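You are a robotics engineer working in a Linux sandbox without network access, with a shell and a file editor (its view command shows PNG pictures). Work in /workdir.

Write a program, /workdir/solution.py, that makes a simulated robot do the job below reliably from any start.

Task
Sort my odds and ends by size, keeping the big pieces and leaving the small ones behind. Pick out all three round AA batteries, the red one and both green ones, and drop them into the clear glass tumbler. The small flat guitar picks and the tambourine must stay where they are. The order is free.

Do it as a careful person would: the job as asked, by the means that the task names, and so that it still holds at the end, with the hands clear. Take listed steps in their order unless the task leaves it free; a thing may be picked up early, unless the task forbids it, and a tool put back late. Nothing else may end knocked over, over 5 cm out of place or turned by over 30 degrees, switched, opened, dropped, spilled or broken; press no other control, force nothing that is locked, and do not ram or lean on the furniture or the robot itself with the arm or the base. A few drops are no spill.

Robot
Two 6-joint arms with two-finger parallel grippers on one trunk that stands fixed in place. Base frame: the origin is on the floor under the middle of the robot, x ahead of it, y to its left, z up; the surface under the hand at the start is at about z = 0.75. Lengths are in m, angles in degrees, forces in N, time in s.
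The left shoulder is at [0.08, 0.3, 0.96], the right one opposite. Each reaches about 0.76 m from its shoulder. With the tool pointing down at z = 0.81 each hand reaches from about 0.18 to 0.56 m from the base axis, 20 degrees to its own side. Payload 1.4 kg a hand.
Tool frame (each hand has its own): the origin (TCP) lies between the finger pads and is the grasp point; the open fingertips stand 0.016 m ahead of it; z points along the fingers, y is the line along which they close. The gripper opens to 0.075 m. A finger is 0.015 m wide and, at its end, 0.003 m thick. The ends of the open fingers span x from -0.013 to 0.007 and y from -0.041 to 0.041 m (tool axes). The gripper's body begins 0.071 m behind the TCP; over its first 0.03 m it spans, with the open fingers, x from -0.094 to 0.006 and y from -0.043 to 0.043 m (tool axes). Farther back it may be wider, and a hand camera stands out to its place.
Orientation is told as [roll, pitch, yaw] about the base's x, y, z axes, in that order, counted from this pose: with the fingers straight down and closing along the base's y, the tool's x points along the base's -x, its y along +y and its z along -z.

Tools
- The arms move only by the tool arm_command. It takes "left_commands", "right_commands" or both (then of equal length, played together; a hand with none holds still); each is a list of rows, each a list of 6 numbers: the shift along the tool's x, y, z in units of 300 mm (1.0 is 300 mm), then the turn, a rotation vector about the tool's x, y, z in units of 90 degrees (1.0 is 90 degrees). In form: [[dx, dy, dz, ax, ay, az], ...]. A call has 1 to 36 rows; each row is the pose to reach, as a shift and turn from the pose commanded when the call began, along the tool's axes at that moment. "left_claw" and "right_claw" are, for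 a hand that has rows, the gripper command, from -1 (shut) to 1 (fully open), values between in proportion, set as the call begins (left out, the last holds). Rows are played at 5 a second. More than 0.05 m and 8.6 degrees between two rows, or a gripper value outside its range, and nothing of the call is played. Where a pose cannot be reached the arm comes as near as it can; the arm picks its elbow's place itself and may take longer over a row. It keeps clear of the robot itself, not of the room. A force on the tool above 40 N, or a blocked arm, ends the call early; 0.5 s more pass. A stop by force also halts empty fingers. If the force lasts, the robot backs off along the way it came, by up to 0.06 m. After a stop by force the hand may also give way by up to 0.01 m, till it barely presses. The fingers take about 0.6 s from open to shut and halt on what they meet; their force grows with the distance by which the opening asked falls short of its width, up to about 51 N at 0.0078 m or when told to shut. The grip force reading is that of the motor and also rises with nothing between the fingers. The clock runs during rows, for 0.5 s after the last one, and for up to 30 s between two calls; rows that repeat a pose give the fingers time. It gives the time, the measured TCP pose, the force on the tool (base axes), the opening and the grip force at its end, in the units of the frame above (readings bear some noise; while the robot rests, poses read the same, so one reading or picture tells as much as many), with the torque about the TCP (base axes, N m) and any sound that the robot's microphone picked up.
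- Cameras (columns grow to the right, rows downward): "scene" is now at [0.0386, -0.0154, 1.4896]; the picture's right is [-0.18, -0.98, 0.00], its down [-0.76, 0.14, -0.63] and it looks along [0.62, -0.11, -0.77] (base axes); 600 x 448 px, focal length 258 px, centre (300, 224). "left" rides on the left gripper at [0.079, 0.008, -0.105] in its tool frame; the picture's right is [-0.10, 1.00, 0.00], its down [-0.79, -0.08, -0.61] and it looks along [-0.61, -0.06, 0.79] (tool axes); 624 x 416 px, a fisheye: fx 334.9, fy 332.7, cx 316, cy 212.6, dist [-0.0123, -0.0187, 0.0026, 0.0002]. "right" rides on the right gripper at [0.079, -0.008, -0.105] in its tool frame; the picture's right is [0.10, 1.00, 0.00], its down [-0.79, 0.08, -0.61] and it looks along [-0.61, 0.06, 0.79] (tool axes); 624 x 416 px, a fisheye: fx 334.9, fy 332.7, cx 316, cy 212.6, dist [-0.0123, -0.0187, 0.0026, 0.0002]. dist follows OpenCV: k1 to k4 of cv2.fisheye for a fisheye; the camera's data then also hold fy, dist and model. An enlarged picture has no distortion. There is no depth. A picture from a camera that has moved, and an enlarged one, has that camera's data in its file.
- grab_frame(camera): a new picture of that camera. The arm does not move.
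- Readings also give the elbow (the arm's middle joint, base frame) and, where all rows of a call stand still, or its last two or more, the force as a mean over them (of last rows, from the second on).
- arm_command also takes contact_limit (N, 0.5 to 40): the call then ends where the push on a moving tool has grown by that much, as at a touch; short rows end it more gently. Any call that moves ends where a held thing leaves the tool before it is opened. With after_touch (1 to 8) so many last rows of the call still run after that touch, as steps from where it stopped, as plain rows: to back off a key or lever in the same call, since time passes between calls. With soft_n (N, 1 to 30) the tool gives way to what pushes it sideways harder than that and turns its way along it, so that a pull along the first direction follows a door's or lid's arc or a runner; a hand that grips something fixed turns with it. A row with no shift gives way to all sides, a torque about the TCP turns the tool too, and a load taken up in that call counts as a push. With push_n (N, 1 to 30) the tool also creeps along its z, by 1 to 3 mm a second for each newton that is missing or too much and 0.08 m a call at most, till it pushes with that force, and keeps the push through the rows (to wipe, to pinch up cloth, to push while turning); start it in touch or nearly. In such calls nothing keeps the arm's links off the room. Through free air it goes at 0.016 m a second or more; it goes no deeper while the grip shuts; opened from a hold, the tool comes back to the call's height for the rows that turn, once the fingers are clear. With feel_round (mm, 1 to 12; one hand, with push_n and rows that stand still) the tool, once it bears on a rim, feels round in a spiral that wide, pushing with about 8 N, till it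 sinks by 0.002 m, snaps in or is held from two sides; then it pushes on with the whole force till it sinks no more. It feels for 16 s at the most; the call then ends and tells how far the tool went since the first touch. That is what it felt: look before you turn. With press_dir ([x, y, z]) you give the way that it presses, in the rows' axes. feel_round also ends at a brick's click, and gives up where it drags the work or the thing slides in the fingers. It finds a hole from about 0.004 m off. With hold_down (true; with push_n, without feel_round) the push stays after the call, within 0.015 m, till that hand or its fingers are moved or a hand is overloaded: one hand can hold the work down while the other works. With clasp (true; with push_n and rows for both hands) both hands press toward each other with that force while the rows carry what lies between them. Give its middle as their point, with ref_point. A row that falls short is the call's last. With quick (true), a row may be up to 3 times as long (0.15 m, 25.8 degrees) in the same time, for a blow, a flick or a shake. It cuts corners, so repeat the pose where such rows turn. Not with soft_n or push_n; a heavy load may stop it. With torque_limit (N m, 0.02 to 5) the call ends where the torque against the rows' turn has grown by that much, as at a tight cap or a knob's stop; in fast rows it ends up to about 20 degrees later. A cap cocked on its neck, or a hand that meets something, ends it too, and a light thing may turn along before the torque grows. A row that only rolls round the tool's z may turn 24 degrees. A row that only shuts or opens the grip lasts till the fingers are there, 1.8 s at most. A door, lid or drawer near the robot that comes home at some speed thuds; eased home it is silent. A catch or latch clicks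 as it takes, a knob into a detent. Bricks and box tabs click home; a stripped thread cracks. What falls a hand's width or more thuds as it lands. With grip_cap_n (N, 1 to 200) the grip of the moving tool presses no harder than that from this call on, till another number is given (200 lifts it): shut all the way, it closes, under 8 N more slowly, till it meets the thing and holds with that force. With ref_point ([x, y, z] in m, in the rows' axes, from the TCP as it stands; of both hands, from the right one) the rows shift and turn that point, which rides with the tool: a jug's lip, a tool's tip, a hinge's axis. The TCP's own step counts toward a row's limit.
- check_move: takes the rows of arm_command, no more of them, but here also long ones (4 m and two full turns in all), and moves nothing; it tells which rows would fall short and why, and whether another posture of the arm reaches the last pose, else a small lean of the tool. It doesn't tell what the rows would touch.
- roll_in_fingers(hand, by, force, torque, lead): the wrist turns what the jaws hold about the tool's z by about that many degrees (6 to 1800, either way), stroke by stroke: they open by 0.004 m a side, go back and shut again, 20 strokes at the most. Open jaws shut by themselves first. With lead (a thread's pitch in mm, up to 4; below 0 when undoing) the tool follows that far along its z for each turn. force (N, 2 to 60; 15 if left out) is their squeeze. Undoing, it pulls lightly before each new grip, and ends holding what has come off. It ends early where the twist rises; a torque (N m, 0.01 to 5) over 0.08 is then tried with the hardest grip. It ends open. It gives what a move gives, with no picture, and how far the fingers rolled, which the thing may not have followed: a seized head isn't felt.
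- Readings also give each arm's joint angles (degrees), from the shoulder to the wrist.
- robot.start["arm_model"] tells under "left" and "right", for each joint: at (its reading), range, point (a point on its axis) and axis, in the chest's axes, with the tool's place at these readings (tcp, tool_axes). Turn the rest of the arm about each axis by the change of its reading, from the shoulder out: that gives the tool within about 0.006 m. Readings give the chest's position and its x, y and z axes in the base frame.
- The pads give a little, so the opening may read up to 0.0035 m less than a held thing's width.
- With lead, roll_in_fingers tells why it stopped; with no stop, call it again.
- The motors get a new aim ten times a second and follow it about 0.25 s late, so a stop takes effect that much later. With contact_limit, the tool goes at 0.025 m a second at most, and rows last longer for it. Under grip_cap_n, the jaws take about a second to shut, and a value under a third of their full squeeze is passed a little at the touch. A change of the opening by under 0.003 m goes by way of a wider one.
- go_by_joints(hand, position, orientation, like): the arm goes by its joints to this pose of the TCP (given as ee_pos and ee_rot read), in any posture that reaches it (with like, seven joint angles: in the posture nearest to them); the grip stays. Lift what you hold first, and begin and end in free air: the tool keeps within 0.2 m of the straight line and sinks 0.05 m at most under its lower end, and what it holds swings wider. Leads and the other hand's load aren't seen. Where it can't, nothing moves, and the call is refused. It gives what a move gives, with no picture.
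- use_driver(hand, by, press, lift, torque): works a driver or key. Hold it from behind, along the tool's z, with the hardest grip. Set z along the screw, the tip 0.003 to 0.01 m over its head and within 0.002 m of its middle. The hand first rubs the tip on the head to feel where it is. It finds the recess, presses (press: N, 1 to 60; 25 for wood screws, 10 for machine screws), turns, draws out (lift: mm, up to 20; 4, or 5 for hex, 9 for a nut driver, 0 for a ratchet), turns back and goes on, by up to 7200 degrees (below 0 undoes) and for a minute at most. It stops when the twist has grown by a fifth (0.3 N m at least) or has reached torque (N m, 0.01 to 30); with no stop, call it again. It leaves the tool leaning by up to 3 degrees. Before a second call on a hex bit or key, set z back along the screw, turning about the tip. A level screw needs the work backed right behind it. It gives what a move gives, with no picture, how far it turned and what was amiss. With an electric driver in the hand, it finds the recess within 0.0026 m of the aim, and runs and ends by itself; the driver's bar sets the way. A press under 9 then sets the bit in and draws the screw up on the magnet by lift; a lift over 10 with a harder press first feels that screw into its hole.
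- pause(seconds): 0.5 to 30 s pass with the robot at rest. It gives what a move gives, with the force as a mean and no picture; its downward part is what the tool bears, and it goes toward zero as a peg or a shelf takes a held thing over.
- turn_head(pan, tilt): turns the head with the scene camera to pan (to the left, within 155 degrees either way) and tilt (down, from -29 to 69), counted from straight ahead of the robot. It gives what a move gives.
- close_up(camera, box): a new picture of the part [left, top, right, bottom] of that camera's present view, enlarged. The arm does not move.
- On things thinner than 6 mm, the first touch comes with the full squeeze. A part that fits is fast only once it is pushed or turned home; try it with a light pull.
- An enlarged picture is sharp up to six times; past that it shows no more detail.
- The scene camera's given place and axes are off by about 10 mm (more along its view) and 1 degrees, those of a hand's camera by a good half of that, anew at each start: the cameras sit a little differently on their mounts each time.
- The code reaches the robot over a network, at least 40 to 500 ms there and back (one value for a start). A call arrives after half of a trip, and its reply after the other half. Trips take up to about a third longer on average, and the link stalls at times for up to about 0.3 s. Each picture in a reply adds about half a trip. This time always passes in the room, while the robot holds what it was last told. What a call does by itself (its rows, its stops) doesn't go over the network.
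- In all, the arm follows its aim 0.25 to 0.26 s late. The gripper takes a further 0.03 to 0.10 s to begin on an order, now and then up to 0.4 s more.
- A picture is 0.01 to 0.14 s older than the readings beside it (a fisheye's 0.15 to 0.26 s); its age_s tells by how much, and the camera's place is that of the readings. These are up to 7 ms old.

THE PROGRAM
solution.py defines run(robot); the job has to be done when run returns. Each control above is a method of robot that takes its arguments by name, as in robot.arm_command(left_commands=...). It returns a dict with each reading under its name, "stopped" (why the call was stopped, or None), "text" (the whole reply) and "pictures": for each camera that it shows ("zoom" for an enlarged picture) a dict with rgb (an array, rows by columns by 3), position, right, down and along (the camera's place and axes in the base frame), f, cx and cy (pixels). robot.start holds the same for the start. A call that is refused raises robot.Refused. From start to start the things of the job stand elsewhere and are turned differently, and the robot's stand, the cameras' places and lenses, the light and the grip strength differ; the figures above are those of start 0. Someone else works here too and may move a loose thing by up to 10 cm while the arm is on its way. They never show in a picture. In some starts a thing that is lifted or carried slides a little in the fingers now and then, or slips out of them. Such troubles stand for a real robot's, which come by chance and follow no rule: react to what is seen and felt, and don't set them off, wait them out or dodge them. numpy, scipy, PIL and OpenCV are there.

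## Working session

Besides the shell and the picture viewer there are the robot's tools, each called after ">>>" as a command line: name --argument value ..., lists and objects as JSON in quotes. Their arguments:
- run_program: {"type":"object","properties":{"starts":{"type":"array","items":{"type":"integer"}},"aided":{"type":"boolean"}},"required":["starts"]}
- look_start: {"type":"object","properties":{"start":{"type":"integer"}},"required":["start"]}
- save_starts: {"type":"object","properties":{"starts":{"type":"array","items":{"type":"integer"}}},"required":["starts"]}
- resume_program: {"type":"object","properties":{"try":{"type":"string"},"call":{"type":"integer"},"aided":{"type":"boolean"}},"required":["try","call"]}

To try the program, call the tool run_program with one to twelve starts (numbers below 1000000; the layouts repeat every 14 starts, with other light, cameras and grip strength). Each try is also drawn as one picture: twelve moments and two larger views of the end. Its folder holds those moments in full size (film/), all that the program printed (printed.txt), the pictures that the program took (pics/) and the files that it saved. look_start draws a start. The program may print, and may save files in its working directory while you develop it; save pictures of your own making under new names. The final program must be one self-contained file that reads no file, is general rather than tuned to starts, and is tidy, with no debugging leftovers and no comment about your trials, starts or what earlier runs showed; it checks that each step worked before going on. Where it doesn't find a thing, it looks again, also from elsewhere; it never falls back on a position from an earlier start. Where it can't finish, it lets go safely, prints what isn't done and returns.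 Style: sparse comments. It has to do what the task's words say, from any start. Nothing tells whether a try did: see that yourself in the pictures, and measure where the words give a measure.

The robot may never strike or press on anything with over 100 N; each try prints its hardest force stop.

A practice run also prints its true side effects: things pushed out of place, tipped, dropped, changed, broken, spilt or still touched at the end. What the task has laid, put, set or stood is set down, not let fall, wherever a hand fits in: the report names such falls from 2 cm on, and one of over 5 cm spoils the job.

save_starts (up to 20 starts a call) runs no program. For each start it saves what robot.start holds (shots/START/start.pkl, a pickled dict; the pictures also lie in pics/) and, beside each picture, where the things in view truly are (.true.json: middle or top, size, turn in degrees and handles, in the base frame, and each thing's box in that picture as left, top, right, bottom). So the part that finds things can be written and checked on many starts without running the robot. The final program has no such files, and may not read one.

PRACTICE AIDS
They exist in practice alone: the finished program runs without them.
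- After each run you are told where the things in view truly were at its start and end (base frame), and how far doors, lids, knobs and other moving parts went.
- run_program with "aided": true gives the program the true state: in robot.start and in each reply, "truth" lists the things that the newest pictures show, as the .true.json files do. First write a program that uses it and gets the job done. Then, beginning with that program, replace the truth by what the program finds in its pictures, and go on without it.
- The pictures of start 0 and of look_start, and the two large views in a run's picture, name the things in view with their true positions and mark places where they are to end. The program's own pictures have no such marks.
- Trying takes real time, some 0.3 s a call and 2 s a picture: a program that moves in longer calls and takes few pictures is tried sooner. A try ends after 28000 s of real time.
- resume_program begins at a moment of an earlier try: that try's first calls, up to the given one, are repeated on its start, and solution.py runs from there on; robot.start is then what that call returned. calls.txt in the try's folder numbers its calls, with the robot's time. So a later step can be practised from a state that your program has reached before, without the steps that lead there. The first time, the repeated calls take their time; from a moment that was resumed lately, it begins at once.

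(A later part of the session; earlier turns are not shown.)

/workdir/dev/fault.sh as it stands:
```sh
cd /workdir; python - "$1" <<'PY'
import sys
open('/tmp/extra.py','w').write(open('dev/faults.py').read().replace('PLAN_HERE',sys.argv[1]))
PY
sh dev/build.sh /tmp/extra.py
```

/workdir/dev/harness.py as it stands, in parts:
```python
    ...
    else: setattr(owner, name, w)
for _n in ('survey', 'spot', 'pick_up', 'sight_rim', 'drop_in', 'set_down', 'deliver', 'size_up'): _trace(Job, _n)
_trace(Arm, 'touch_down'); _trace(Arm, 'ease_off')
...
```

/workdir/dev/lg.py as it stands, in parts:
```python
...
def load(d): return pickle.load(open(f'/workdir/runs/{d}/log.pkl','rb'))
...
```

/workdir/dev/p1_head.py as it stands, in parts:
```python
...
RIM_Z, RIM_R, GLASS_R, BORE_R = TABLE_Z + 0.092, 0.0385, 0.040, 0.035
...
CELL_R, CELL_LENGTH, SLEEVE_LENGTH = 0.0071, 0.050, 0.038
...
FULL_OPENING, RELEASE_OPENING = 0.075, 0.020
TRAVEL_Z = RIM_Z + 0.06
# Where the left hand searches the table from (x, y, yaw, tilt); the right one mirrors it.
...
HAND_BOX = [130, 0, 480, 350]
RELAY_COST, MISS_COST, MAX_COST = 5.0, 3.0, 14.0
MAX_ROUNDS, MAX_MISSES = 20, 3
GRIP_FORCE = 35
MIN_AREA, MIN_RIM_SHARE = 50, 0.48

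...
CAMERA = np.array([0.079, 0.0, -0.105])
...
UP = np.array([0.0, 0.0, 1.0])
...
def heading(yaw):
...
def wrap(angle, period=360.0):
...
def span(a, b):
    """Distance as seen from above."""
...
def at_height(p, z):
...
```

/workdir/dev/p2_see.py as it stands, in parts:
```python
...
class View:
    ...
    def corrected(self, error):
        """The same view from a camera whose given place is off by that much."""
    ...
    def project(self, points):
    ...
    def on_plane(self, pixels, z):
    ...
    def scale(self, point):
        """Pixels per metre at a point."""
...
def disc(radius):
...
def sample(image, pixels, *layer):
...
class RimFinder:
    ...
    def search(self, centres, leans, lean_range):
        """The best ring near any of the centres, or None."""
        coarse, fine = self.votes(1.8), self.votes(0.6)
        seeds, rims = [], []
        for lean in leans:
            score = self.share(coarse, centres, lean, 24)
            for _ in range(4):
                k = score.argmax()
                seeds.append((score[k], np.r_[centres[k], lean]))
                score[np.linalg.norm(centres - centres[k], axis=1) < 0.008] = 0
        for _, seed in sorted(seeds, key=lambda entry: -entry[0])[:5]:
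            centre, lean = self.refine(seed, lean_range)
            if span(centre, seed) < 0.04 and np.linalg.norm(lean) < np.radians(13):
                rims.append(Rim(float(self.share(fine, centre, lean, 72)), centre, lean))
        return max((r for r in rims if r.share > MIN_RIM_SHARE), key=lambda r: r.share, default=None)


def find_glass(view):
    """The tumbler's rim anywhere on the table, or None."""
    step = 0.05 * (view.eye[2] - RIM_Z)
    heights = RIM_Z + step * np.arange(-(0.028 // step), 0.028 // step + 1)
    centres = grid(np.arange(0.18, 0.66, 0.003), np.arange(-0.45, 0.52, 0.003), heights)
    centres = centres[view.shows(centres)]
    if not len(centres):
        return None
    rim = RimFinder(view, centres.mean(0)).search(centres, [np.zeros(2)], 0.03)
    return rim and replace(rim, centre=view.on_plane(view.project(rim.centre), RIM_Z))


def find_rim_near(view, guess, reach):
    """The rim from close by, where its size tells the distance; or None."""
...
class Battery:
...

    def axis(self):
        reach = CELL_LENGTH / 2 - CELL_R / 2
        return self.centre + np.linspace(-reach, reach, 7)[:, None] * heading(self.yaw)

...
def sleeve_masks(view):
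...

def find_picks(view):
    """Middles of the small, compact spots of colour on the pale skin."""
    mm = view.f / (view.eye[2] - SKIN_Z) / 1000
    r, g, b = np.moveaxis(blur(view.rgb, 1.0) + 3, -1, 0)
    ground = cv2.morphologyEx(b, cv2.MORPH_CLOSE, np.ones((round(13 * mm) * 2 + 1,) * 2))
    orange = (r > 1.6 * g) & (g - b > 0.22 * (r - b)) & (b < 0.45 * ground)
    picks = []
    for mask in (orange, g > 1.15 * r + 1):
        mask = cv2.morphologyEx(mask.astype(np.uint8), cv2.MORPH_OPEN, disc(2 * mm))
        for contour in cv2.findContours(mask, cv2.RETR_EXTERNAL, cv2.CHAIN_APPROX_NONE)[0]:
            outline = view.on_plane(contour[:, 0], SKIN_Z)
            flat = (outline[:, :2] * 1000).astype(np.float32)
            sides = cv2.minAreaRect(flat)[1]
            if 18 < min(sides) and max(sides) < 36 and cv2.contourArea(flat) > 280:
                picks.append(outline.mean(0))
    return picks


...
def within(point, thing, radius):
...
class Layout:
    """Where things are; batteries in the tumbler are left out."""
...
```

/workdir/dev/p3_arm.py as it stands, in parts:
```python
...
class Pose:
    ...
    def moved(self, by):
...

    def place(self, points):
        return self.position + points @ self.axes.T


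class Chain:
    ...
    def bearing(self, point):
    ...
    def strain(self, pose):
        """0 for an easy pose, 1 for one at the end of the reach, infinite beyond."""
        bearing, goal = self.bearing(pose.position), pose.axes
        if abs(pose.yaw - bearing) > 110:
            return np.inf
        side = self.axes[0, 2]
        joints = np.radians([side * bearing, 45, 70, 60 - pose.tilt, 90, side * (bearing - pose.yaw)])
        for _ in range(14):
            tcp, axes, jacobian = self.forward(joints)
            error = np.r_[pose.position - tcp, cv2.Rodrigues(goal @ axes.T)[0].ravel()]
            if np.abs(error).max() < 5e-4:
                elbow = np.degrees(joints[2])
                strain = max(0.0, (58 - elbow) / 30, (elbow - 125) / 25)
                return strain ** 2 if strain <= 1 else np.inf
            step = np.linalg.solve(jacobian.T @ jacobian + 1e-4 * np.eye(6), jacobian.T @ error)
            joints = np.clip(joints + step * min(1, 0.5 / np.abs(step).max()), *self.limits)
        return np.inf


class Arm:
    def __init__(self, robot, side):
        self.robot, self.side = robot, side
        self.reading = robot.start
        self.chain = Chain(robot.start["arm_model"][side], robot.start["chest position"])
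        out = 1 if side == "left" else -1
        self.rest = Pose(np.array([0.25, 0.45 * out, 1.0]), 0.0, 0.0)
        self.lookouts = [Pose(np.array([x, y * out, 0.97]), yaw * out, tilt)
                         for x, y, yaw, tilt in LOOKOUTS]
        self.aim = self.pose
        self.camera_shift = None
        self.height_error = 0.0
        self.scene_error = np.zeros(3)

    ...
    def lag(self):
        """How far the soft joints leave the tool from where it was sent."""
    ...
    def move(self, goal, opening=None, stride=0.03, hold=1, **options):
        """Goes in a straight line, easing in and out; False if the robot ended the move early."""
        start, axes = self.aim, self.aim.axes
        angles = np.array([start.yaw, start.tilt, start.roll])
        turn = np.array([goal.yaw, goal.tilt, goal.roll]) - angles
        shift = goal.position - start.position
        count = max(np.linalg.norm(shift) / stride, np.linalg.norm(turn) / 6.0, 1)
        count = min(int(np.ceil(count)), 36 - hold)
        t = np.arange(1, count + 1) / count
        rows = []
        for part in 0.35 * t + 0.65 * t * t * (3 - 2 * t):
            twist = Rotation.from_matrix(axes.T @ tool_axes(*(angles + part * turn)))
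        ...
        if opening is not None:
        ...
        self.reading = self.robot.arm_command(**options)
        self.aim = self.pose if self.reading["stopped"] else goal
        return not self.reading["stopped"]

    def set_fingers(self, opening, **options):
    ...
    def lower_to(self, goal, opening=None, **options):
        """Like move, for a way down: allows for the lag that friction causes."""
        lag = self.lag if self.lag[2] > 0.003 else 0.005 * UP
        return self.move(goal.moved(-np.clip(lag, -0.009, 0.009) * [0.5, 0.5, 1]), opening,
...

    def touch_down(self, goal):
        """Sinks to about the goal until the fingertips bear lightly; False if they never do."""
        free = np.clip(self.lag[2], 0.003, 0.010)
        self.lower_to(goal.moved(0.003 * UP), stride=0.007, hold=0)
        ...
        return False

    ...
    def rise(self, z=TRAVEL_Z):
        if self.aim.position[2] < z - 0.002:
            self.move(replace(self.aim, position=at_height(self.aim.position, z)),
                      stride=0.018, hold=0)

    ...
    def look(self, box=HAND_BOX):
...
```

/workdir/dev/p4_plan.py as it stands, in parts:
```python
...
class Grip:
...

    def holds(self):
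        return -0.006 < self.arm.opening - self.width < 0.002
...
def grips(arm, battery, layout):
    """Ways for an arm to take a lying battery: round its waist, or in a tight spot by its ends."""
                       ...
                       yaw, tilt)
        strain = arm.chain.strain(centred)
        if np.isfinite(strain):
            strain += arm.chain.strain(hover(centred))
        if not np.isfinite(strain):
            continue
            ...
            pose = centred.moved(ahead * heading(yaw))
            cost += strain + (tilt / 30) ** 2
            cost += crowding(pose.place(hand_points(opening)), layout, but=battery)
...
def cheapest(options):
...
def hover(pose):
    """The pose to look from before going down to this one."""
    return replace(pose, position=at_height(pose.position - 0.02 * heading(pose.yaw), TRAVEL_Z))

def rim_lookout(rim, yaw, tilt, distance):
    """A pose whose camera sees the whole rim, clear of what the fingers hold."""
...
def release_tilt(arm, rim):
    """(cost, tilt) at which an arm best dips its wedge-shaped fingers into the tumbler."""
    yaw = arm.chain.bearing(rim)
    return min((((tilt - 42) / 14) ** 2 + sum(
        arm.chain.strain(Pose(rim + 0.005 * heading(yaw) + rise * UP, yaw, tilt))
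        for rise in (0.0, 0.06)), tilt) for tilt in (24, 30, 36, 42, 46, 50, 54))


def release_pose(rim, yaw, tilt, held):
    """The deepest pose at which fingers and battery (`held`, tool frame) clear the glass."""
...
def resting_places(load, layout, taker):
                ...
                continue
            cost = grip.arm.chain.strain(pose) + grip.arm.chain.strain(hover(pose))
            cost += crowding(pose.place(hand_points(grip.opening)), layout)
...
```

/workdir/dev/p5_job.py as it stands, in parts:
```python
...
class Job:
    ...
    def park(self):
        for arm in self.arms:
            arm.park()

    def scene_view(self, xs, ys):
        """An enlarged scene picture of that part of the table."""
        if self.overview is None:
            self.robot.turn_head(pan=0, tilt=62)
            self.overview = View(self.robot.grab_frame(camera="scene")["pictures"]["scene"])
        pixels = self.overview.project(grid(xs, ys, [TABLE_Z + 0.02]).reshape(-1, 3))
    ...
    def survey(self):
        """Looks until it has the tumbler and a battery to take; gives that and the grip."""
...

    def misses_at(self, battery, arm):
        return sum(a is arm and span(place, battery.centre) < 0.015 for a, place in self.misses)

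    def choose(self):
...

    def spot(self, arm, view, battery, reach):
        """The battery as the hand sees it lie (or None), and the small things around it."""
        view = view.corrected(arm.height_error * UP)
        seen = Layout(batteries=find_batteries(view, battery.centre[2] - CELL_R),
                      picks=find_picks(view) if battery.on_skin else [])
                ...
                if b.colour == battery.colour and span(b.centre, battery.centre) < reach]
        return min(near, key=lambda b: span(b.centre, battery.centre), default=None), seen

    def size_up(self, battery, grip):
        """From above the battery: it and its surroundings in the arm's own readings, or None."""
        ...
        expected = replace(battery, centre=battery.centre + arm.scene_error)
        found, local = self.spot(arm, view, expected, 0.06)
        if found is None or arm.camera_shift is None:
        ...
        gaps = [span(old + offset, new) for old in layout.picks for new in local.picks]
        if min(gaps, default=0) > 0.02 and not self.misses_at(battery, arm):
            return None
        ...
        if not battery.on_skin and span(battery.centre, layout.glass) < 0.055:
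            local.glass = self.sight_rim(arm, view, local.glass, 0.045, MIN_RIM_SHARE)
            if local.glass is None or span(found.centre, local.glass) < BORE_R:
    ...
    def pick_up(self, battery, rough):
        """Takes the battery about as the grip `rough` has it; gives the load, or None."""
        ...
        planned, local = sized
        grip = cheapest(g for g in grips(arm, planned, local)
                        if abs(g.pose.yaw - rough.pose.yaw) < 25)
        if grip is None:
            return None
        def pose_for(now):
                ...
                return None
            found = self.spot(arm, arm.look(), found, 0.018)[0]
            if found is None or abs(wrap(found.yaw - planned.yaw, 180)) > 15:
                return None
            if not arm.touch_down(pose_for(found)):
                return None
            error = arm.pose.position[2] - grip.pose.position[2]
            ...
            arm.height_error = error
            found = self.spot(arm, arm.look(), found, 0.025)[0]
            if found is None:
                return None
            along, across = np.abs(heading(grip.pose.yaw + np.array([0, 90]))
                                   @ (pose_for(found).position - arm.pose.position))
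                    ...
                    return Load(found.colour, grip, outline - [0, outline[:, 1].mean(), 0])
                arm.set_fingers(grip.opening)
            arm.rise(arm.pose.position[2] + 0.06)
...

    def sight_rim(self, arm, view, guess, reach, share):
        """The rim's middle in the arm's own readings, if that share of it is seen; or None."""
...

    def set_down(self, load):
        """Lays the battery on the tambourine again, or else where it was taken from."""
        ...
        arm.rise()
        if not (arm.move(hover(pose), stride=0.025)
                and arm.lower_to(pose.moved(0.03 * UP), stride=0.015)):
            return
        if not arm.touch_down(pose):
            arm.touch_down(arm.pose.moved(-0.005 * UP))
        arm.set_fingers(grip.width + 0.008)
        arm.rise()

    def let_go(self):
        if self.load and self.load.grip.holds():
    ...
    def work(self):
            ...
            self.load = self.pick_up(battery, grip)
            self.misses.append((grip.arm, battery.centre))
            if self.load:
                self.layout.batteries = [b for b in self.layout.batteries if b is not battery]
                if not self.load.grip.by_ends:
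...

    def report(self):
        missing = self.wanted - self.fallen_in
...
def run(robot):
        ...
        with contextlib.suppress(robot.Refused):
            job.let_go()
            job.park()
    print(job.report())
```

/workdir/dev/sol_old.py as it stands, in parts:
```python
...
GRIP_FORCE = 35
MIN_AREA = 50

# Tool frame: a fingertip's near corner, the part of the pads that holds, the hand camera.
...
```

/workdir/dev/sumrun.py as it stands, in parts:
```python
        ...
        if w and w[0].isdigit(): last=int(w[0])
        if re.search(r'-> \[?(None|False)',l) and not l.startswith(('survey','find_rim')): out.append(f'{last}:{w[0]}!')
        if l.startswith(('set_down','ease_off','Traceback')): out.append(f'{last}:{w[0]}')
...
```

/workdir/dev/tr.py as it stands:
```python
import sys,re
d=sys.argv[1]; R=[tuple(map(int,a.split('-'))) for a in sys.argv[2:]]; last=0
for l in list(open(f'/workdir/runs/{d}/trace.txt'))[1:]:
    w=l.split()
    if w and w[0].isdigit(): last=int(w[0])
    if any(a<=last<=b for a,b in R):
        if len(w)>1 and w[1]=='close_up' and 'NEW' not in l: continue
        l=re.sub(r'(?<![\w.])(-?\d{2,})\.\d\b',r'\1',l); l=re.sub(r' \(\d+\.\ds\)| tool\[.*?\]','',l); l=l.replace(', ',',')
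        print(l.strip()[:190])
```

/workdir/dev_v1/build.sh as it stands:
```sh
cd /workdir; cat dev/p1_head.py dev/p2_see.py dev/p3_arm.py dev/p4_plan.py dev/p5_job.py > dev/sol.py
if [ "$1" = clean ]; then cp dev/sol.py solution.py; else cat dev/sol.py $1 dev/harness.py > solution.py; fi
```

View /workdir/pics/m1.png

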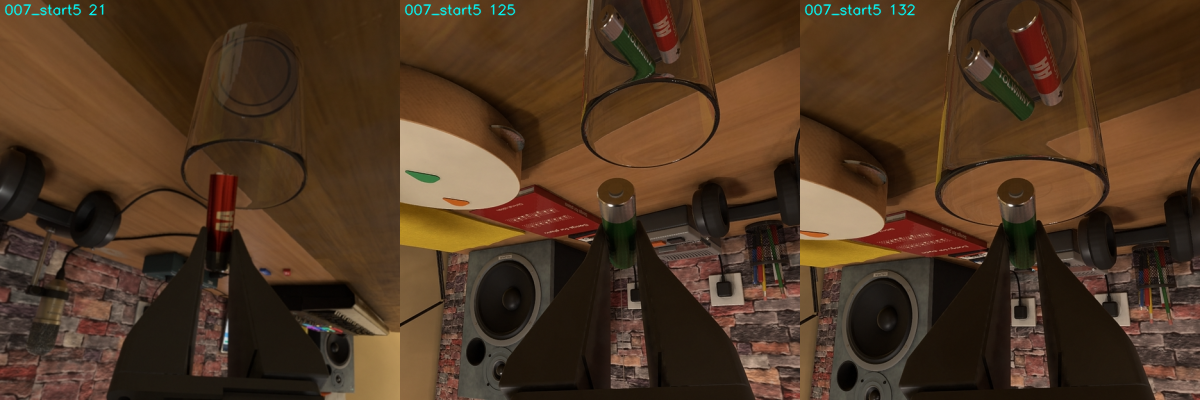

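```bash
cd /workdir; python - <<'EOF'
import sys; sys.path.insert(0,'dev'); from ed import sub
import pickle
print(pickle.load(open('shots/0/start.pkl','rb'))['arm_model']['left']['range'])
sub('p1_head.py','MIN_AREA, MIN_RIM_SHARE = 50, 0.48','MIN_AREA = 50\nFAINT_RIM, SURE_RIM = 0.45, 0.61')
sub('p1_head.py','5.0, 3.0, 14.0','5.0, 1.5, 14.0')
sub('p2_see.py','r.share > MIN_RIM_SHARE','r.share > FAINT_RIM')
sub('p2_see.py','''    return rim and replace(rim, centre=view.on_plane(view.project(rim.centre), RIM_Z))
''','''    if rim is None or rim.share < SURE_RIM:
        return None
    return replace(rim, centre=view.on_plane(view.project(rim.centre), RIM_Z))
''')
sub('p2_see.py','''def find_picks(view):''','''def shows_colour_of(view, battery):
    """Whether the battery's colour shows where it should; holds also for a view end-on."""
    mask = sleeve_masks(view)[battery.colour].astype(np.uint8)
    mask = cv2.dilate(mask, disc(CELL_R * view.scale(battery.centre)))
    return sample(mask, view.project(battery.axis() + CELL_R * UP)).mean() > 0.7


def find_picks(view):''')
sub('p3_arm.py','''        if abs(pose.yaw - bearing) > 110:
''','''        twist = max(0.0, (abs(pose.yaw - bearing) - 80) / 35)
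        if twist > 1:
''')
sub('p3_arm.py','''                strain = max(0.0, (58 - elbow) / 30, (elbow - 125) / 25)
''','''                strain = max(twist, (58 - elbow) / 30, (elbow - 125) / 25)
''')
sub('p3_arm.py','''        self.aim = self.pose
        self.camera_shift''','''        self.aim = self.pose
        self.sinking = False
        self.camera_shift''')
sub('p3_arm.py','''        self.aim = self.pose if self.reading["stopped"] else goal
''','''        self.aim = self.pose if self.reading["stopped"] else goal
        self.sinking = shift[2] < (0.003 if self.sinking else -0.02)
''')
sub('p3_arm.py','lag = self.lag if self.lag[2] > 0.003 else 0.005 * UP','lag = self.lag if self.sinking else 0.005 * UP')
sub('p3_arm.py','free = np.clip(self.lag[2], 0.003, 0.010)','free = np.clip(self.lag[2], 0.0, 0.010)')
sub('p4_plan.py','''        strain = arm.chain.strain(centred)
        if np.isfinite(strain):
            strain += arm.chain.strain(hover(centred))
''','''        strain = arm.chain.strain_of_lift(centred, TRAVEL_Z)
''')
sub('p4_plan.py','cost += strain + (tilt / 30) ** 2','cost += strain + (tilt / 22) ** 2')
sub('p4_plan.py','cost = grip.arm.chain.strain(pose) + grip.arm.chain.strain(hover(pose))','cost = grip.arm.chain.strain_of_lift(pose, TRAVEL_Z)')
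sub('p4_plan.py','''    return min((((tilt - 42) / 14) ** 2 + sum(
        arm.chain.strain(Pose(rim + 0.005 * heading(yaw) + rise * UP, yaw, tilt))
        for rise in (0.0, 0.06)), tilt) for tilt in (24, 30, 36, 42, 46, 50, 54))
''','''    poses = [Pose(rim + 0.005 * heading(yaw), yaw, tilt) for tilt in (24, 30, 36, 42, 46, 50, 54)]
    return min((arm.chain.strain_of_lift(pose, rim[2] + ABOVE_RIM) + ((pose.tilt - 42) / 14) ** 2,
                pose.tilt) for pose in poses)
''')
sub('p1_head.py','TRAVEL_Z = RIM_Z + 0.06','TRAVEL_Z, ABOVE_RIM = RIM_Z + 0.06, 0.075')
sub('p3_arm.py','''        return np.inf


class Arm:''','''        return np.inf

    def strain_of_lift(self, pose, z):
        """The strain at the pose and straight above it, at that height."""
        strain = self.strain(pose)
        return strain + self.strain(pose.at_height(z)) if np.isfinite(strain) else strain


class Arm:''')
sub('p3_arm.py','''    def place(self, points):''','''    def at_height(self, z):
        return replace(self, position=at_height(self.position, z))

    def place(self, points):''')
sub('p3_arm.py','''            self.move(replace(self.aim, position=at_height(self.aim.position, z)),
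                      stride=0.018, hold=0)''','''            self.move(self.aim.at_height(z), stride=0.018, hold=0)''')
sub('p4_plan.py','''    return replace(pose, position=at_height(pose.position - 0.02 * heading(pose.yaw), TRAVEL_Z))''','''    return pose.moved(-0.02 * heading(pose.yaw)).at_height(TRAVEL_Z)''')

s=open('dev/p5_job.py').read()
i=s.index('    def sight_rim('); j=s.index('    def set_down(')
s=s[:i]+'''    def sight_rim(self, arm, view, guess, reach, slack):
        """The rim's middle in the arm's own readings, or None; if faint, only within `slack`."""
        rim = find_rim_near(view, guess, reach)
        if rim is None:
            return None
        # The glass stands upright, so its seeming lean is the error in the hand's read turn.
        tcp = arm.pose.position
        centre = tcp + Rotation.from_rotvec([*rim.lean, 0]).inv().apply(rim.centre - tcp)
        return centre if rim.share > SURE_RIM or span(centre, guess) < slack else None

    def approach_glass(self, grip, guess):
        """Carries the battery up to the tumbler; gives its rim as the hand sees it, or None."""
        arm = grip.arm
        yaw, tilt = arm.chain.bearing(guess), min(release_tilt(arm, guess)[1], 46)
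        for distance in (0.19, 0.3):
            pose = rim_lookout(guess, yaw, tilt, distance)
            if not np.isfinite(arm.chain.strain(pose)):
                continue
            if not (arm.move(pose, stride=0.025) and grip.holds()):
                return None
            view = arm.look()
            for reach, slack in ((0.045, 0.0), (0.135, 0.03)):
                rim = self.sight_rim(arm, view, guess, reach, slack)
                if rim is not None:
                    return rim
        return None

    def drop_in(self, load, rim):
        """Lowers the battery into the tumbler and lets go; False if it didn't come to that."""
        arm, holds = load.grip.arm, load.grip.holds
        yaw, tilt = arm.chain.bearing(rim), release_tilt(arm, rim)[1]
        goal = release_pose(rim, yaw, tilt, load.outline)
        # From straight above, a battery that has slid in the fingers still clears the rim.
        if not (arm.move(goal.at_height(rim[2] + ABOVE_RIM), stride=0.02, hold=0) and holds()):
            return False
        for tolerance in (0.005, 0.006, 0.007, 0.009):
            rise = max(rim[2] + 0.012 - goal.place(load.outline)[:, 2].min(),
                       rim[2] + 0.06 - goal.place(CAMERA)[2])
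            if not (arm.lower_to(goal.moved(rise * UP), stride=0.012) and holds()):
                return False
            rim = self.sight_rim(arm, arm.look(), rim, 0.021, 0.008)
            if rim is None:
                return False
            goal = release_pose(rim, yaw, tilt, load.outline)
            if span(goal.position, arm.pose.position) < tolerance:
                break
        else:
            return False
        # Below this height the camera has the rim edge-on.
        rise = max(0.0, rim[2] + 0.044 - goal.place(CAMERA)[2])
        if not (arm.lower_to(goal.moved(rise * UP), stride=0.008) and holds()
                and within(rim, self.sight_rim(arm, arm.look(), rim, 0.009, 0.008), 0.008)
                and arm.lower_to(goal, stride=0.008, hold=0) and holds()
                and span(goal.position, arm.pose.position) < 0.009 and arm.lag[2] < 0.02):
            return False
        arm.set_fingers(RELEASE_OPENING)
        arm.rise(rim[2] + ABOVE_RIM)
        return True

    def deliver(self, load):
        """Brings the load into the tumbler, following it if it is moved; True once it is in."""
        arm = load.grip.arm
        rim = self.layout.glass + arm.scene_error + arm.height_error * UP
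        arm.rise()
        for _ in range(4):
            if not load.grip.holds() or not np.isfinite(release_tilt(arm, rim)[0]):
                return False
            rim = self.approach_glass(load.grip, rim)
            if rim is None:
                return False
            self.layout.glass = at_height(rim - arm.scene_error, RIM_Z)
            if np.isfinite(release_tilt(arm, rim)[0]) and self.drop_in(load, rim):
                return True
            arm.rise(rim[2] + ABOVE_RIM)
        return False

'''+s[j:]
open('dev/p5_job.py','w').write(s)
sub('p5_job.py','local.glass, 0.045, MIN_RIM_SHARE)','local.glass, 0.045, 0.015)')
sub('p5_job.py','''        return min(near, key=lambda b: span(b.centre, battery.centre), default=None), seen
''','''        return min(near, key=battery.unlikeness, default=None), seen
''')
sub('p2_see.py','''    def axis(self):''','''    def unlikeness(self, other):
        return span(self.centre, other.centre) + 0.001 * abs(wrap(self.yaw - other.yaw, 180))

    def axis(self):''')
sub('p5_job.py','''            found = self.spot(arm, arm.look(), found, 0.025)[0]
            if found is None:
                return None
''','''            found = self.follow(arm, found)
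            if found is None:
                return None
''')
sub('p5_job.py','''            found = self.spot(arm, arm.look(), found, 0.018)[0]
            if found is None or abs(wrap(found.yaw - planned.yaw, 180)) > 15:
                return None
            if not arm.touch_down(pose_for(found)):
''','''            found = self.follow(arm, found)
            if found is None or not arm.touch_down(pose_for(found)):
''')
sub('p5_job.py','''        view = view.corrected(arm.height_error * UP)
        seen = Layout(''','''        seen = Layout(''')
sub('p5_job.py','def spot(self, arm, view, battery, reach):','def spot(self, view, battery, reach):')
sub('p5_job.py','self.spot(arm, view, expected, 0.06)','self.spot(view.corrected(arm.height_error * UP), expected, 0.07)')
sub('p5_job.py','''    def size_up(self''','''    def follow(self, arm, battery):
        """The battery measured anew from closer by; None if it no longer lies as it did."""
        view = arm.look().corrected(arm.height_error * UP)
        found = self.spot(view, battery, 0.03)[0]
        if found is None:
            return battery if shows_colour_of(view, battery) else None
        return found if battery.unlikeness(found) < 0.027 else None

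    def size_up(self''')
sub('p5_job.py','''            self.misses.append((grip.arm, battery.centre))
            if self.load:
''','''            if self.load is None:
                self.misses.append((grip, battery.centre))
            else:
''')
sub('p5_job.py','''    def misses_at(self, battery, arm):
        return sum(a is arm and span(place, battery.centre) < 0.015 for a, place in self.misses)
''','''    def times_missed(self, battery, grip):
        return sum(grip.is_like(old) and span(place, battery.centre) < 0.015
                   for old, place in self.misses)
''')
sub('p5_job.py','not self.misses_at(battery, arm)','not self.times_missed(battery, grip)')
sub('p5_job.py','''        for arm in self.arms:
            onward = min(release_tilt(arm, layout.glass + arm.scene_error)[0], RELAY_COST)
            for battery in layout.batteries:
                grip = cheapest(grips(arm, battery, layout))
                misses = self.misses_at(battery, arm)
                if grip and misses < MAX_MISSES and (battery.on_skin or astray[battery.colour]):
                    options.append((grip.cost + onward + MISS_COST * misses, (battery, grip)))
''','''        batteries = [b for b in layout.batteries if b.on_skin or astray[b.colour]]
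        for arm in self.arms:
            onward = min(release_tilt(arm, layout.glass + arm.scene_error)[0], RELAY_COST)
            for battery in batteries:
                for grip in grips(arm, battery, layout):
                    misses = self.times_missed(battery, grip)
                    if grip.cost < MAX_COST and misses < MAX_MISSES:
                        options.append((grip.cost + onward + MISS_COST * misses, (battery, grip)))
''')
sub('p5_job.py','''        grip = cheapest(g for g in grips(arm, planned, local)
                        if abs(g.pose.yaw - rough.pose.yaw) < 25)
''','''        grip = cheapest(filter(rough.is_like, grips(arm, planned, local)))
''')
sub('p4_plan.py','''    def holds(self):''','''    def is_like(self, other):
        return other.arm is self.arm and abs(other.pose.yaw - self.pose.yaw) < 25

    def holds(self):''')
sub('p1_head.py','MAX_ROUNDS, MAX_MISSES = 20, 3','MAX_ROUNDS, MAX_MISSES = 20, 3')
sub('harness.py',"'spot', 'pick_up'","'follow', 'pick_up'")
sub('sumrun.py',"('survey','find_rim')","('survey','find_rim','set_down','ease_off')")
EOF
python dev/tr.py 007_start2 14-31 38-47 | cut -c1-140;  python dev/tr.py 007_start5 158-179 | cut -c1-140 | grep -v "^[0-9]"
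```

```text
[[-148.0, 173.0], [-88.0, 118.0], [0.0, 0.0], [2.0, 175.0], [-88.0, 88.0], [2.0, 178.0], [-118.0, 118.0]]
14 18 r [388,-145,816] [0.4,-0.8,-1.7] Fz3.1 w0.0661
15 19 r [388,-145,814] [0.4,-0.7,-1.8] Fz3.1 w0.0661
16 20 r [388,-145,814] [0.4,-0.8,-1.8] Fz5.1 w0.0661
touch_down -> True
spot -> [g[389,-144,805]@90 Layout([g[389,-144,805]@90] picks 1)]
18 21 r [384,-146,815] [0.0,0.0,-1.9] Fz-1.4 w0.0661
19 22 r [383,-147,815] [-0.1,0.3,-2.1] Fz-0.6 w0.0661
20 23 r [382,-147,816] [-0.3,0.6,-2.1] Fz-0.9 w0.0661
21 24 r [381,-147,817] [-0.4,0.8,-2.1] Fz-2.1 w0.0661
ease_off -> None
22 26 r [383,-146,819] [-0.2,0.5,-2.1] Fz0.2 w0.049 HELD[393,-146,806] h[0.797,0.815]
pick_up -> Load(Grip(right [386,-146,814]y-2t0 o0.066 c4.80) arr[-6.0,-0.0,14])
23 28 r [384,-146,895] [-0.3,0.7,-2.1] Fz-1.8 w0.049 HELD[394,-146,881] h[0.873,0.89]
24 33 r [405,-181,898] [0.8,0.2,106] Fz0.4 w0.049 HELD[403,-169,885] h[0.877,0.894]
25 35 r [401,-163,849] [-0.5,-0.1,107] Fz1.5 w0.049 HELD[400,-151,837] h[0.827,0.846]
26 37 r [400,-161,822] [-0.6,-0.1,107] Fz1.7 w0.049 HELD[400,-150,810] h[0.801,0.819]
27 37 r [401,-161,818] [-0.5,-0.1,107] Fz1.8 w0.049 HELD[400,-150,806] h[0.797,0.815]
28 38 r [401,-161,818] [-0.6,-0.1,107] Fz4.1 w0.049 HELD[401,-150,806] h[0.797,0.815]
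touch_down -> True
29 40 r [401,-161,814] [-0.3,0.1,107] Fz1.5 w0.0585 NEW aa battery[401,-150,805]@20
30 42 r [396,-162,895] [1.0,0.3,107] Fz-3.1 w0.0585 NEW aa battery[396,-152,805]@19
set_down -> None
31 47 r [249,-449,998] [-0.1,-0.1,0.6] Fz-2.1 w0.0585
38 56 r [375,-59,848] [-0.3,-0.4,87] Fz0.9 w0.0335
spot -> [g[373,-61,805]@87 Layout([r[462,-66,805]@86 g[373,-61,805]@87] picks 2)]
40 59 r [376,-57,818] [-0.5,-0.6,87] Fz2.6 w0.0335
41 60 r [376,-57,815] [-0.5,-0.5,87] Fz2.7 w0.0335
42 61 r [376,-57,815] [-0.5,-0.5,87] Fz3.9 w0.0335
touch_down -> True
spot -> [g[374,-62,805]@87 Layout([g[374,-62,805]@87] picks 1)]
44 62 r [372,-60,816] [0.3,0.2,87] Fz-2.3 w0.0335
45 63 r [372,-60,817] [0.4,0.4,87] Fz-1.0 w0.0335
ease_off -> None
46 65 r [371,-60,817] [0.4,0.4,87] Fz-0.2 w0.0133 HELD[374,-60,805] h[0.797,0.814]
pick_up -> Load(Grip(right [374,-57,814]y88t0 o0.034 c0.80) arr[2.2,-0.0,11])
47 67 r [371,-59,893] [0.7,0.7,87] Fz-3.5 w0.0133 HELD[373,-59,881] h[0.872,0.89]
add -> Layout(t[400,-140,798] g[414,107,842] [g[349,-127,805]@-69] picks 2)
colours_in_glass -> {'red': 365,'green': 183}
survey -> [g[349,-127,805]@-69 Grip(right [350,-130,814]y-69t0 o0.034 c0.00)]
spot -> [g[370,-126,805]@-75 Layout([g[370,-126,805]@-75] picks 1)]
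size_up -> [g[370,-126,805]@-75 Layout(t[421,-138,798] g[435,108,842] [g[370,-126,805]@-75] picks 1)]
spot -> [g[370,-129,805]@-74 Layout([g[370,-129,805]@-74] picks 1)]
touch_down -> True
spot -> [g[367,-128,805]@-74 Layout([g[367,-128,805]@-74] picks 0)]
pick_up -> Load(Grip(right [371,-129,814]y-75t0 o0.034 c0.00) arr[3.5,-0.0,8.7])
deliver -> False
touch_down -> True
set_down -> None
```

```bash
cd /workdir; python - <<'EOF'
import sys; sys.path.insert(0,'dev'); from ed import sub
sub('p1_head.py','5.0, 1.5, 14.0','10.0, 1.5, 14.0')
sub('p5_job.py','arm.set_fingers(grip.width + 0.008)','arm.set_fingers(grip.opening)')
s=open('dev/p5_job.py').read()
i=s.index('    def let_go('); j=s.index('    def report(')
s=s[:i]+'''    def holding(self):
        return self.load is not None and self.load.grip.holds()

    def fetch(self, battery, grip):
        load = self.load = self.pick_up(battery, grip)
        if load and not load.grip.by_ends:
            load.dropped_in = self.deliver(load)
        if load is None or self.holding():
            self.misses.append((grip, battery.centre))
        if self.holding():
            self.layout.batteries = [b for b in self.layout.batteries if b is not battery]
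            self.set_down(load)

    def work(self):
        choice = self.survey()
        for _ in range(MAX_ROUNDS):
            if choice is None:
                break
            self.fetch(*choice)
            choice = self.survey()

'''+s[j:]
s=s.replace('''            job.let_go()
''','''            if job.holding():
                job.set_down(job.load)
''')
s=s.replace('''        if not (arm.move(hover(pose), stride=0.025)
                and arm.lower_to(pose.moved(0.03 * UP), stride=0.015)):
            return
        if not arm.touch_down(pose):
            arm.touch_down(arm.pose.moved(-0.005 * UP))
''','''        for _ in range(2):
            if not grip.holds() or arm.move(pose.at_height(TRAVEL_Z), stride=0.025):
                break
        if grip.holds():
            arm.lower_to(pose.moved(0.03 * UP), stride=0.015)
        if grip.holds() and not arm.touch_down(pose):
            arm.touch_down(arm.pose.moved(-0.005 * UP))
''')
open('dev/p5_job.py','w').write(s)
EOF
sh dev/fault.sh "{3:{'slip':[1.5,None,1.7,None,1.85]},6:{'slip':[1.3,None,1.6,None,1.8]},10:{'slip':[1.4,None,1.6,None,1.75]},9:{'slip':[1.45,1.5,None,1.7,None,1.9]},5:{'relay':1},12:{'relay':1},13:{'blind':1}}"
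```

```text
(no output)
```

>>> run_program --starts '[3,6,9,10,5,12,13]' --aided true

```text
start 3: the program ran to its end; ended at 698 s after 555 calls; force stops 0; side effects: none; picture: runs/008_start3/film.png
truly, at the start (base frame, m): aa battery middle [0.465, -0.06, 0.805], turned -90.0 degrees; tumbler middle [0.407, 0.094, 0.796], turned -170.0 degrees; aa battery middle [0.375, -0.06, 0.805], turned -90.0 degrees; aa battery middle [0.39, -0.145, 0.805], turned -90.0 degrees; guitar pick middle [0.474, -0.139, 0.799], turned -90.0 degrees; guitar pick middle [0.419, -0.099, 0.799], turned -90.0 degrees; tambourine middle [0.425, -0.101, 0.774], turned -90.0 degrees
truly, at the end (base frame, m): aa battery middle [0.191, -0.063, 0.053], turned 168.0 degrees; tumbler middle [0.407, 0.094, 0.796], turned -169.0 degrees; aa battery middle [0.403, 0.104, 0.769], turned -156.0 degrees; aa battery middle [0.41, 0.069, 0.787], turned -107.0 degrees; guitar pick middle [0.473, -0.139, 0.799], turned -90.0 degrees; guitar pick middle [0.418, -0.099, 0.799], turned -90.0 degrees; microfibre cloth middle [0.56, -0.466, 0.753], its own corners [[0.395, -0.297, 0.753], [0.393, -0.62, 0.754], [0.716, -0.628, 0.753], [0.718, -0.305, 0.755]], 100% lying open; tambourine middle [0.424, -0.101, 0.774], turned -90.0 degrees
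truly, parts that move: tape stop key slides from 0 (shut) to 4 (open) mm: -0 at the start, -0 to -0 on the way, -0 at the end; tape play key slides from 0 (shut) to 4 (open) mm: -0 at the start, -0 to -0 on the way, -0 at the end; tape rewind key slides from 0 (shut) to 4 (open) mm: -0 at the start, -0 to -0 on the way, -0 at the end; cassette lid turns from 0 (shut) to 105 (open) degrees: -0 at the start, -0 to -0 on the way, -0 at the end; right speaker power switch slides from 0 (shut) to 6 (open) mm: 6 at the start, 6 to 6 on the way, 6 at the end; right speaker volume knob turns from 0 (shut) to 270 (open) degrees: 135 at the start, 135 to 135 on the way, 135 at the end; headphone level knob turns from 0 (shut) to 270 (open) degrees: 0 at the start, 0 to 0 on the way, 0 at the end
fault {'slip': [1.5, None, 1.7, None, 1.85]}
Not done: of the batteries, 1 red not seen in the tumbler.
events [(75, None, ['heard: thud, thud'])]

start 6: the program ran to its end; ended at 165 s after 131 calls; force stops 0; side effects: none; picture: runs/008_start6/film.png
truly, at the start (base frame, m): aa battery middle [0.465, -0.01, 0.805], turned -90.0 degrees; tumbler middle [0.414, 0.184, 0.796], turned -150.0 degrees; aa battery middle [0.375, -0.01, 0.805], turned -90.0 degrees; aa battery middle [0.39, -0.095, 0.805], turned -90.0 degrees; guitar pick middle [0.474, -0.089, 0.799], turned -90.0 degrees; guitar pick middle [0.419, -0.049, 0.799], turned -90.0 degrees; microfibre cloth middle [0.561, -0.416, 0.753], its own corners [[0.395, -0.246, 0.753], [0.393, -0.57, 0.754], [0.716, -0.578, 0.753], [0.718, -0.255, 0.755]], 100% lying open; tambourine middle [0.425, -0.05, 0.774], turned -90.0 degrees; song book middle [0.665, -0.135, 0.757], turned -95.0 degrees
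truly, at the end (base frame, m): aa battery middle [0.427, 0.104, 0.757], turned -112.0 degrees; tumbler middle [0.414, 0.184, 0.796], turned -150.0 degrees; aa battery middle [0.429, 0.185, 0.787], turned 162.0 degrees; aa battery middle [0.401, 0.185, 0.769], turned -96.0 degrees; guitar pick middle [0.474, -0.089, 0.799], turned -90.0 degrees; guitar pick middle [0.465, -0.049, 0.799], turned -82.0 degrees; microfibre cloth middle [0.561, -0.416, 0.753], its own corners [[0.395, -0.246, 0.753], [0.393, -0.57, 0.754], [0.716, -0.578, 0.753], [0.718, -0.255, 0.755]], 100% lying open
truly, parts that move: tape stop key slides from 0 (shut) to 4 (open) mm: -0 at the start, -0 to -0 on the way, -0 at the end; tape play key slides from 0 (shut) to 4 (open) mm: -0 at the start, -0 to -0 on the way, -0 at the end; tape rewind key slides from 0 (shut) to 4 (open) mm: -0 at the start, -0 to -0 on the way, -0 at the end; cassette lid turns from 0 (shut) to 105 (open) degrees: -0 at the start, -0 to -0 on the way, -0 at the end; right speaker volume knob turns from 0 (shut) to 270 (open) degrees: 135 at the start, 135 to 135 on the way, 135 at the end
fault {'slip': [1.3, None, 1.6, None, 1.8]}
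Not done: of the batteries, 1 red not seen in the tumbler.
events [(65, None, ['heard: thud'])]

start 9: the program ran to its end; ended at 390 s after 260 calls; force stops 0; side effects: none; picture: runs/008_start9/film.png
truly, at the start (base frame, m): aa battery middle [0.415, -0.11, 0.805], turned -90.0 degrees; tumbler middle [0.368, 0.144, 0.796], turned -71.0 degrees; aa battery middle [0.325, -0.11, 0.805], turned -90.0 degrees; aa battery middle [0.34, -0.195, 0.805], turned -90.0 degrees; guitar pick middle [0.424, -0.189, 0.799], turned -90.0 degrees; guitar pick middle [0.369, -0.149, 0.799], turned -90.0 degrees; tambourine middle [0.375, -0.15, 0.774], turned -90.0 degrees; song book middle [0.615, -0.235, 0.757], turned -95.0 degrees; headphone lead middle [0.615, 0.316, 0.76]; microfibre cloth middle [0.51, -0.516, 0.753], its own corners [[0.345, -0.347, 0.753], [0.343, -0.67, 0.754], [0.666, -0.678, 0.753], [0.668, -0.355, 0.755]], 100% lying open
truly, at the end (base frame, m): aa battery middle [0.374, 0.156, 0.769], turned 151.0 degrees; tumbler middle [0.368, 0.144, 0.796], turned -71.0 degrees; aa battery middle [0.352, 0.138, 0.787], turned -126.0 degrees; aa battery middle [0.204, 0.11, 0.757], turned -130.0 degrees; guitar pick middle [0.424, -0.189, 0.799], turned -90.0 degrees; guitar pick middle [0.369, -0.149, 0.799], turned -90.0 degrees; microfibre cloth middle [0.51, -0.516, 0.753], its own corners [[0.345, -0.347, 0.753], [0.343, -0.67, 0.754], [0.666, -0.678, 0.753], [0.668, -0.355, 0.755]], 100% lying open; tambourine middle [0.375, -0.151, 0.774], turned -90.0 degrees
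truly, parts that move: tape stop key slides from 0 (shut) to 4 (open) mm: -0 at the start, -0 to -0 on the way, -0 at the end; tape play key slides from 0 (shut) to 4 (open) mm: -0 at the start, -0 to -0 on the way, -0 at the end; tape rewind key slides from 0 (shut) to 4 (open) mm: -0 at the start, -0 to -0 on the way, -0 at the end; cassette lid turns from 0 (shut) to 105 (open) degrees: -0 at the start, -0 to -0 on the way, -0 at the end; right speaker power switch slides from 0 (shut) to 6 (open) mm: 6 at the start, 6 to 6 on the way, 6 at the end
fault {'slip': [1.45, 1.5, None, 1.7, None, 1.9]}
Not done: of the batteries, 1 green not seen in the tumbler.
events [(21, None, ['heard: thud']), (73, None, ["right hand out of reach, approached as far as the arm can: row 4 (row 4: the arm would meet the robot's body; short by 0.003 m and 0.0 degrees)"]), (77, None, ['right hand out of reach, approached as far as the arm can: row 14 (row 14: joint 4 at its end (1

start 10: the program ran to its end; ended at 263 s after 185 calls; force stops 0; side effects: none; picture: runs/008_start10/film.png
truly, at the start (base frame, m): aa battery middle [0.465, -0.01, 0.805], turned -90.0 degrees; tumbler middle [0.454, 0.112, 0.796], turned -173.0 degrees; aa battery middle [0.375, -0.01, 0.805], turned -90.0 degrees; aa battery middle [0.39, -0.095, 0.805], turned -90.0 degrees; guitar pick middle [0.474, -0.089, 0.799], turned -90.0 degrees; guitar pick middle [0.419, -0.049, 0.799], turned -90.0 degrees; microfibre cloth middle [0.561, -0.416, 0.753], its own corners [[0.395, -0.246, 0.753], [0.393, -0.57, 0.754], [0.716, -0.578, 0.753], [0.718, -0.255, 0.755]], 100% lying open; tambourine middle [0.425, -0.05, 0.774], turned -90.0 degrees; headphone lead middle [0.665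, 0.417, 0.76]; song book middle [0.665, -0.135, 0.757], turned -95.0 degrees; headphones middle [0.78, 0.22, 0.783], turned -90.0 degrees; microphone lead middle [0.772, 0.492, 0.762]
truly, at the end (base frame, m): aa battery middle [0.458, 0.099, 0.769], turned -161.0 degrees; tumbler middle [0.454, 0.112, 0.796], turned -173.0 degrees; aa battery middle [0.456, 0.126, 0.769], turned 174.0 degrees; aa battery middle [0.456, 0.052, 0.757], turned 174.0 degrees; guitar pick middle [0.474, -0.089, 0.799], turned -90.0 degrees; guitar pick middle [0.419, -0.049, 0.799], turned -90.0 degrees; microfibre cloth middle [0.561, -0.416, 0.753], its own corners [[0.395, -0.246, 0.753], [0.393, -0.57, 0.754], [0.716, -0.578, 0.753], [0.718, -0.255, 0.755]], 100% lying open
truly, parts that move: tape stop key slides from 0 (shut) to 4 (open) mm: -0 at the start, -0 to -0 on the way, -0 at the end; tape play key slides from 0 (shut) to 4 (open) mm: -0 at the start, -0 to -0 on the way, -0 at the end; tape rewind key slides from 0 (shut) to 4 (open) mm: -0 at the start, -0 to -0 on the way, -0 at the end; cassette lid turns from 0 (shut) to 105 (open) degrees: -0 at the start, -0 to -0 on the way, -0 at the end; right speaker power switch slides from 0 (shut) to 6 (open) mm: 6 at the start, 6 to 6 on the way, 6 at the end; right speaker volume knob turns from 0 (shut) to 270 (open) degrees: 135 at the start, 135 to 135 on the way, 135 at the end
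fault {'slip': [1.4, None, 1.6, None, 1.75]}
Not done: of the batteries, 2 green not seen in the tumbler.
events [(23, None, ['heard: thud'])]

start 5: the program ran to its end; ended at 254 s after 172 calls; force stops 0; side effects: none; picture: runs/008_start5/film.png
truly, at the start (base frame, m): aa battery middle [0.465, -0.11, 0.805], turned -90.0 degrees; tumbler middle [0.437, 0.104, 0.796], turned 47.0 degrees; aa battery middle [0.375, -0.11, 0.805], turned -90.0 degrees; aa battery middle [0.39, -0.195, 0.805], turned -90.0 degrees; guitar pick middle [0.474, -0.189, 0.799], turned -90.0 degrees; guitar pick middle [0.419, -0.149, 0.799], turned -90.0 degrees; tambourine middle [0.425, -0.151, 0.774], turned -90.0 degrees; headphone lead middle [0.665, 0.316, 0.76]
truly, at the end (base frame, m): aa battery middle [0.447, 0.114, 0.769], turned 135.0 degrees; tumbler middle [0.437, 0.104, 0.796], turned 47.0 degrees; aa battery middle [0.427, 0.094, 0.769], turned -43.0 degrees; aa battery middle [0.436, 0.105, 0.77], turned -44.0 degrees; guitar pick middle [0.474, -0.189, 0.799], turned -90.0 degrees; guitar pick middle [0.419, -0.149, 0.799], turned -90.0 degrees; microfibre cloth middle [0.56, -0.516, 0.753], its own corners [[0.395, -0.347, 0.753], [0.393, -0.67, 0.754], [0.716, -0.678, 0.753], [0.718, -0.355, 0.755]], 100% lying open; tambourine middle [0.425, -0.151, 0.774], turned -90.0 degrees
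truly, parts that move: tape stop key slides from 0 (shut) to 4 (open) mm: -0 at the start, -0 to -0 on the way, -0 at the end; tape play key slides from 0 (shut) to 4 (open) mm: -0 at the start, -0 to -0 on the way, -0 at the end; tape rewind key slides from 0 (shut) to 4 (open) mm: -0 at the start, -0 to -0 on the way, -0 at the end; cassette lid turns from 0 (shut) to 105 (open) degrees: -0 at the start, -0 to -0 on the way, -0 at the end
fault {'relay': 1}
All three batteries are in the tumbler.
events []

start 12: the program ran to its end; ended at 208 s after 150 calls; force stops 0; side effects: none; picture: runs/008_start12/film.png
truly, at the start (base frame, m): aa battery middle [0.515, -0.06, 0.805], turned -90.0 degrees; tumbler middle [0.452, 0.152, 0.796], turned 64.0 degrees; aa battery middle [0.425, -0.06, 0.805], turned -90.0 degrees; aa battery middle [0.44, -0.145, 0.805], turned -90.0 degrees; guitar pick middle [0.524, -0.139, 0.799], turned -90.0 degrees; guitar pick middle [0.469, -0.099, 0.799], turned -90.0 degrees; tambourine middle [0.475, -0.1, 0.774], turned -90.0 degrees
truly, at the end (base frame, m): aa battery middle [0.461, 0.151, 0.819], turned 155.0 degrees; tumbler middle [0.452, 0.152, 0.796], turned 64.0 degrees; aa battery middle [0.429, 0.161, 0.787], turned 99.0 degrees; aa battery middle [0.454, 0.149, 0.787], turned 151.0 degrees; guitar pick middle [0.524, -0.139, 0.799], turned -90.0 degrees; guitar pick middle [0.469, -0.099, 0.799], turned -90.0 degrees; microfibre cloth middle [0.611, -0.466, 0.753], its own corners [[0.445, -0.296, 0.753], [0.443, -0.62, 0.754], [0.766, -0.628, 0.753], [0.768, -0.305, 0.755]], 100% lying open
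truly, parts that move: tape stop key slides from 0 (shut) to 4 (open) mm: -0 at the start, -0 to -0 on the way, -0 at the end; tape play key slides from 0 (shut) to 4 (open) mm: -0 at the start, -0 to -0 on the way, -0 at the end; tape rewind key slides from 0 (shut) to 4 (open) mm: -0 at the start, -0 to -0 on the way, -0 at the end; cassette lid turns from 0 (shut) to 105 (open) degrees: -0 at the start, -0 to -0 on the way, -0 at the end
fault {'relay': 1}
All three batteries are in the tumbler.
events []

start 13: the program ran to its end; ended at 1109 s after 785 calls; force stops 0; side effects: none; picture: runs/008_start13/film.png
truly, at the start (base frame, m): aa battery middle [0.415, -0.06, 0.805], turned -90.0 degrees; tumbler middle [0.393, 0.167, 0.796], turned -149.0 degrees; aa battery middle [0.325, -0.06, 0.805], turned -90.0 degrees; aa battery middle [0.34, -0.145, 0.805], turned -90.0 degrees; guitar pick middle [0.424, -0.139, 0.799], turned -90.0 degrees; guitar pick middle [0.369, -0.099, 0.799], turned -90.0 degrees; tambourine middle [0.375, -0.1, 0.774], turned -90.0 degrees; headphone lead middle [0.615, 0.366, 0.76]
truly, at the end (base frame, m): aa battery middle [0.395, 0.173, 0.769], turned 86.0 degrees; tumbler middle [0.393, 0.167, 0.796], turned -149.0 degrees; aa battery middle [0.38, 0.168, 0.769], turned 86.0 degrees; aa battery middle [0.408, 0.169, 0.774], turned -86.0 degrees; guitar pick middle [0.424, -0.139, 0.799], turned -90.0 degrees; guitar pick middle [0.37, -0.099, 0.799], turned -90.0 degrees; microfibre cloth middle [0.51, -0.466, 0.753], its own corners [[0.345, -0.297, 0.753], [0.343, -0.62, 0.754], [0.666, -0.628, 0.753], [0.668, -0.305, 0.755]], 100% lying open; tambourine middle [0.377, -0.101,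 0.774], turned -90.0 degrees; headphone lead middle [0.615, 0.366, 0.76]
truly, parts that move: right speaker power switch slides from 0 (shut) to 6 (open) mm: 6 at the start, 6 to 6 on the way, 6 at the end; right speaker volume knob turns from 0 (shut) to 270 (open) degrees: 135 at the start, 135 to 135 on the way, 135 at the end; tape stop key slides from 0 (shut) to 4 (open) mm: -0 at the start, -0 to -0 on the way, -0 at the end; tape play key slides from 0 (shut) to 4 (open) mm: -0 at the start, -0 to -0 on the way, -0 at the end; headphone level knob turns from 0 (shut) to 270 (open) degrees: 0 at the start, 0 to 0 on the way, 0 at the end; tape rewind key slides from 0 (shut) to 4 (open) mm: -0 at the start, -0 to -0 on the way, -0 at the end; cassette lid turns from 0 (shut) to 105 (open) degrees: -0 at the start, -0 to -0 on the way, -0 at the end
fault {'blind': 1}
Not done: of the batteries, 1 red and 1 green not seen in the tumbler.
events []
```

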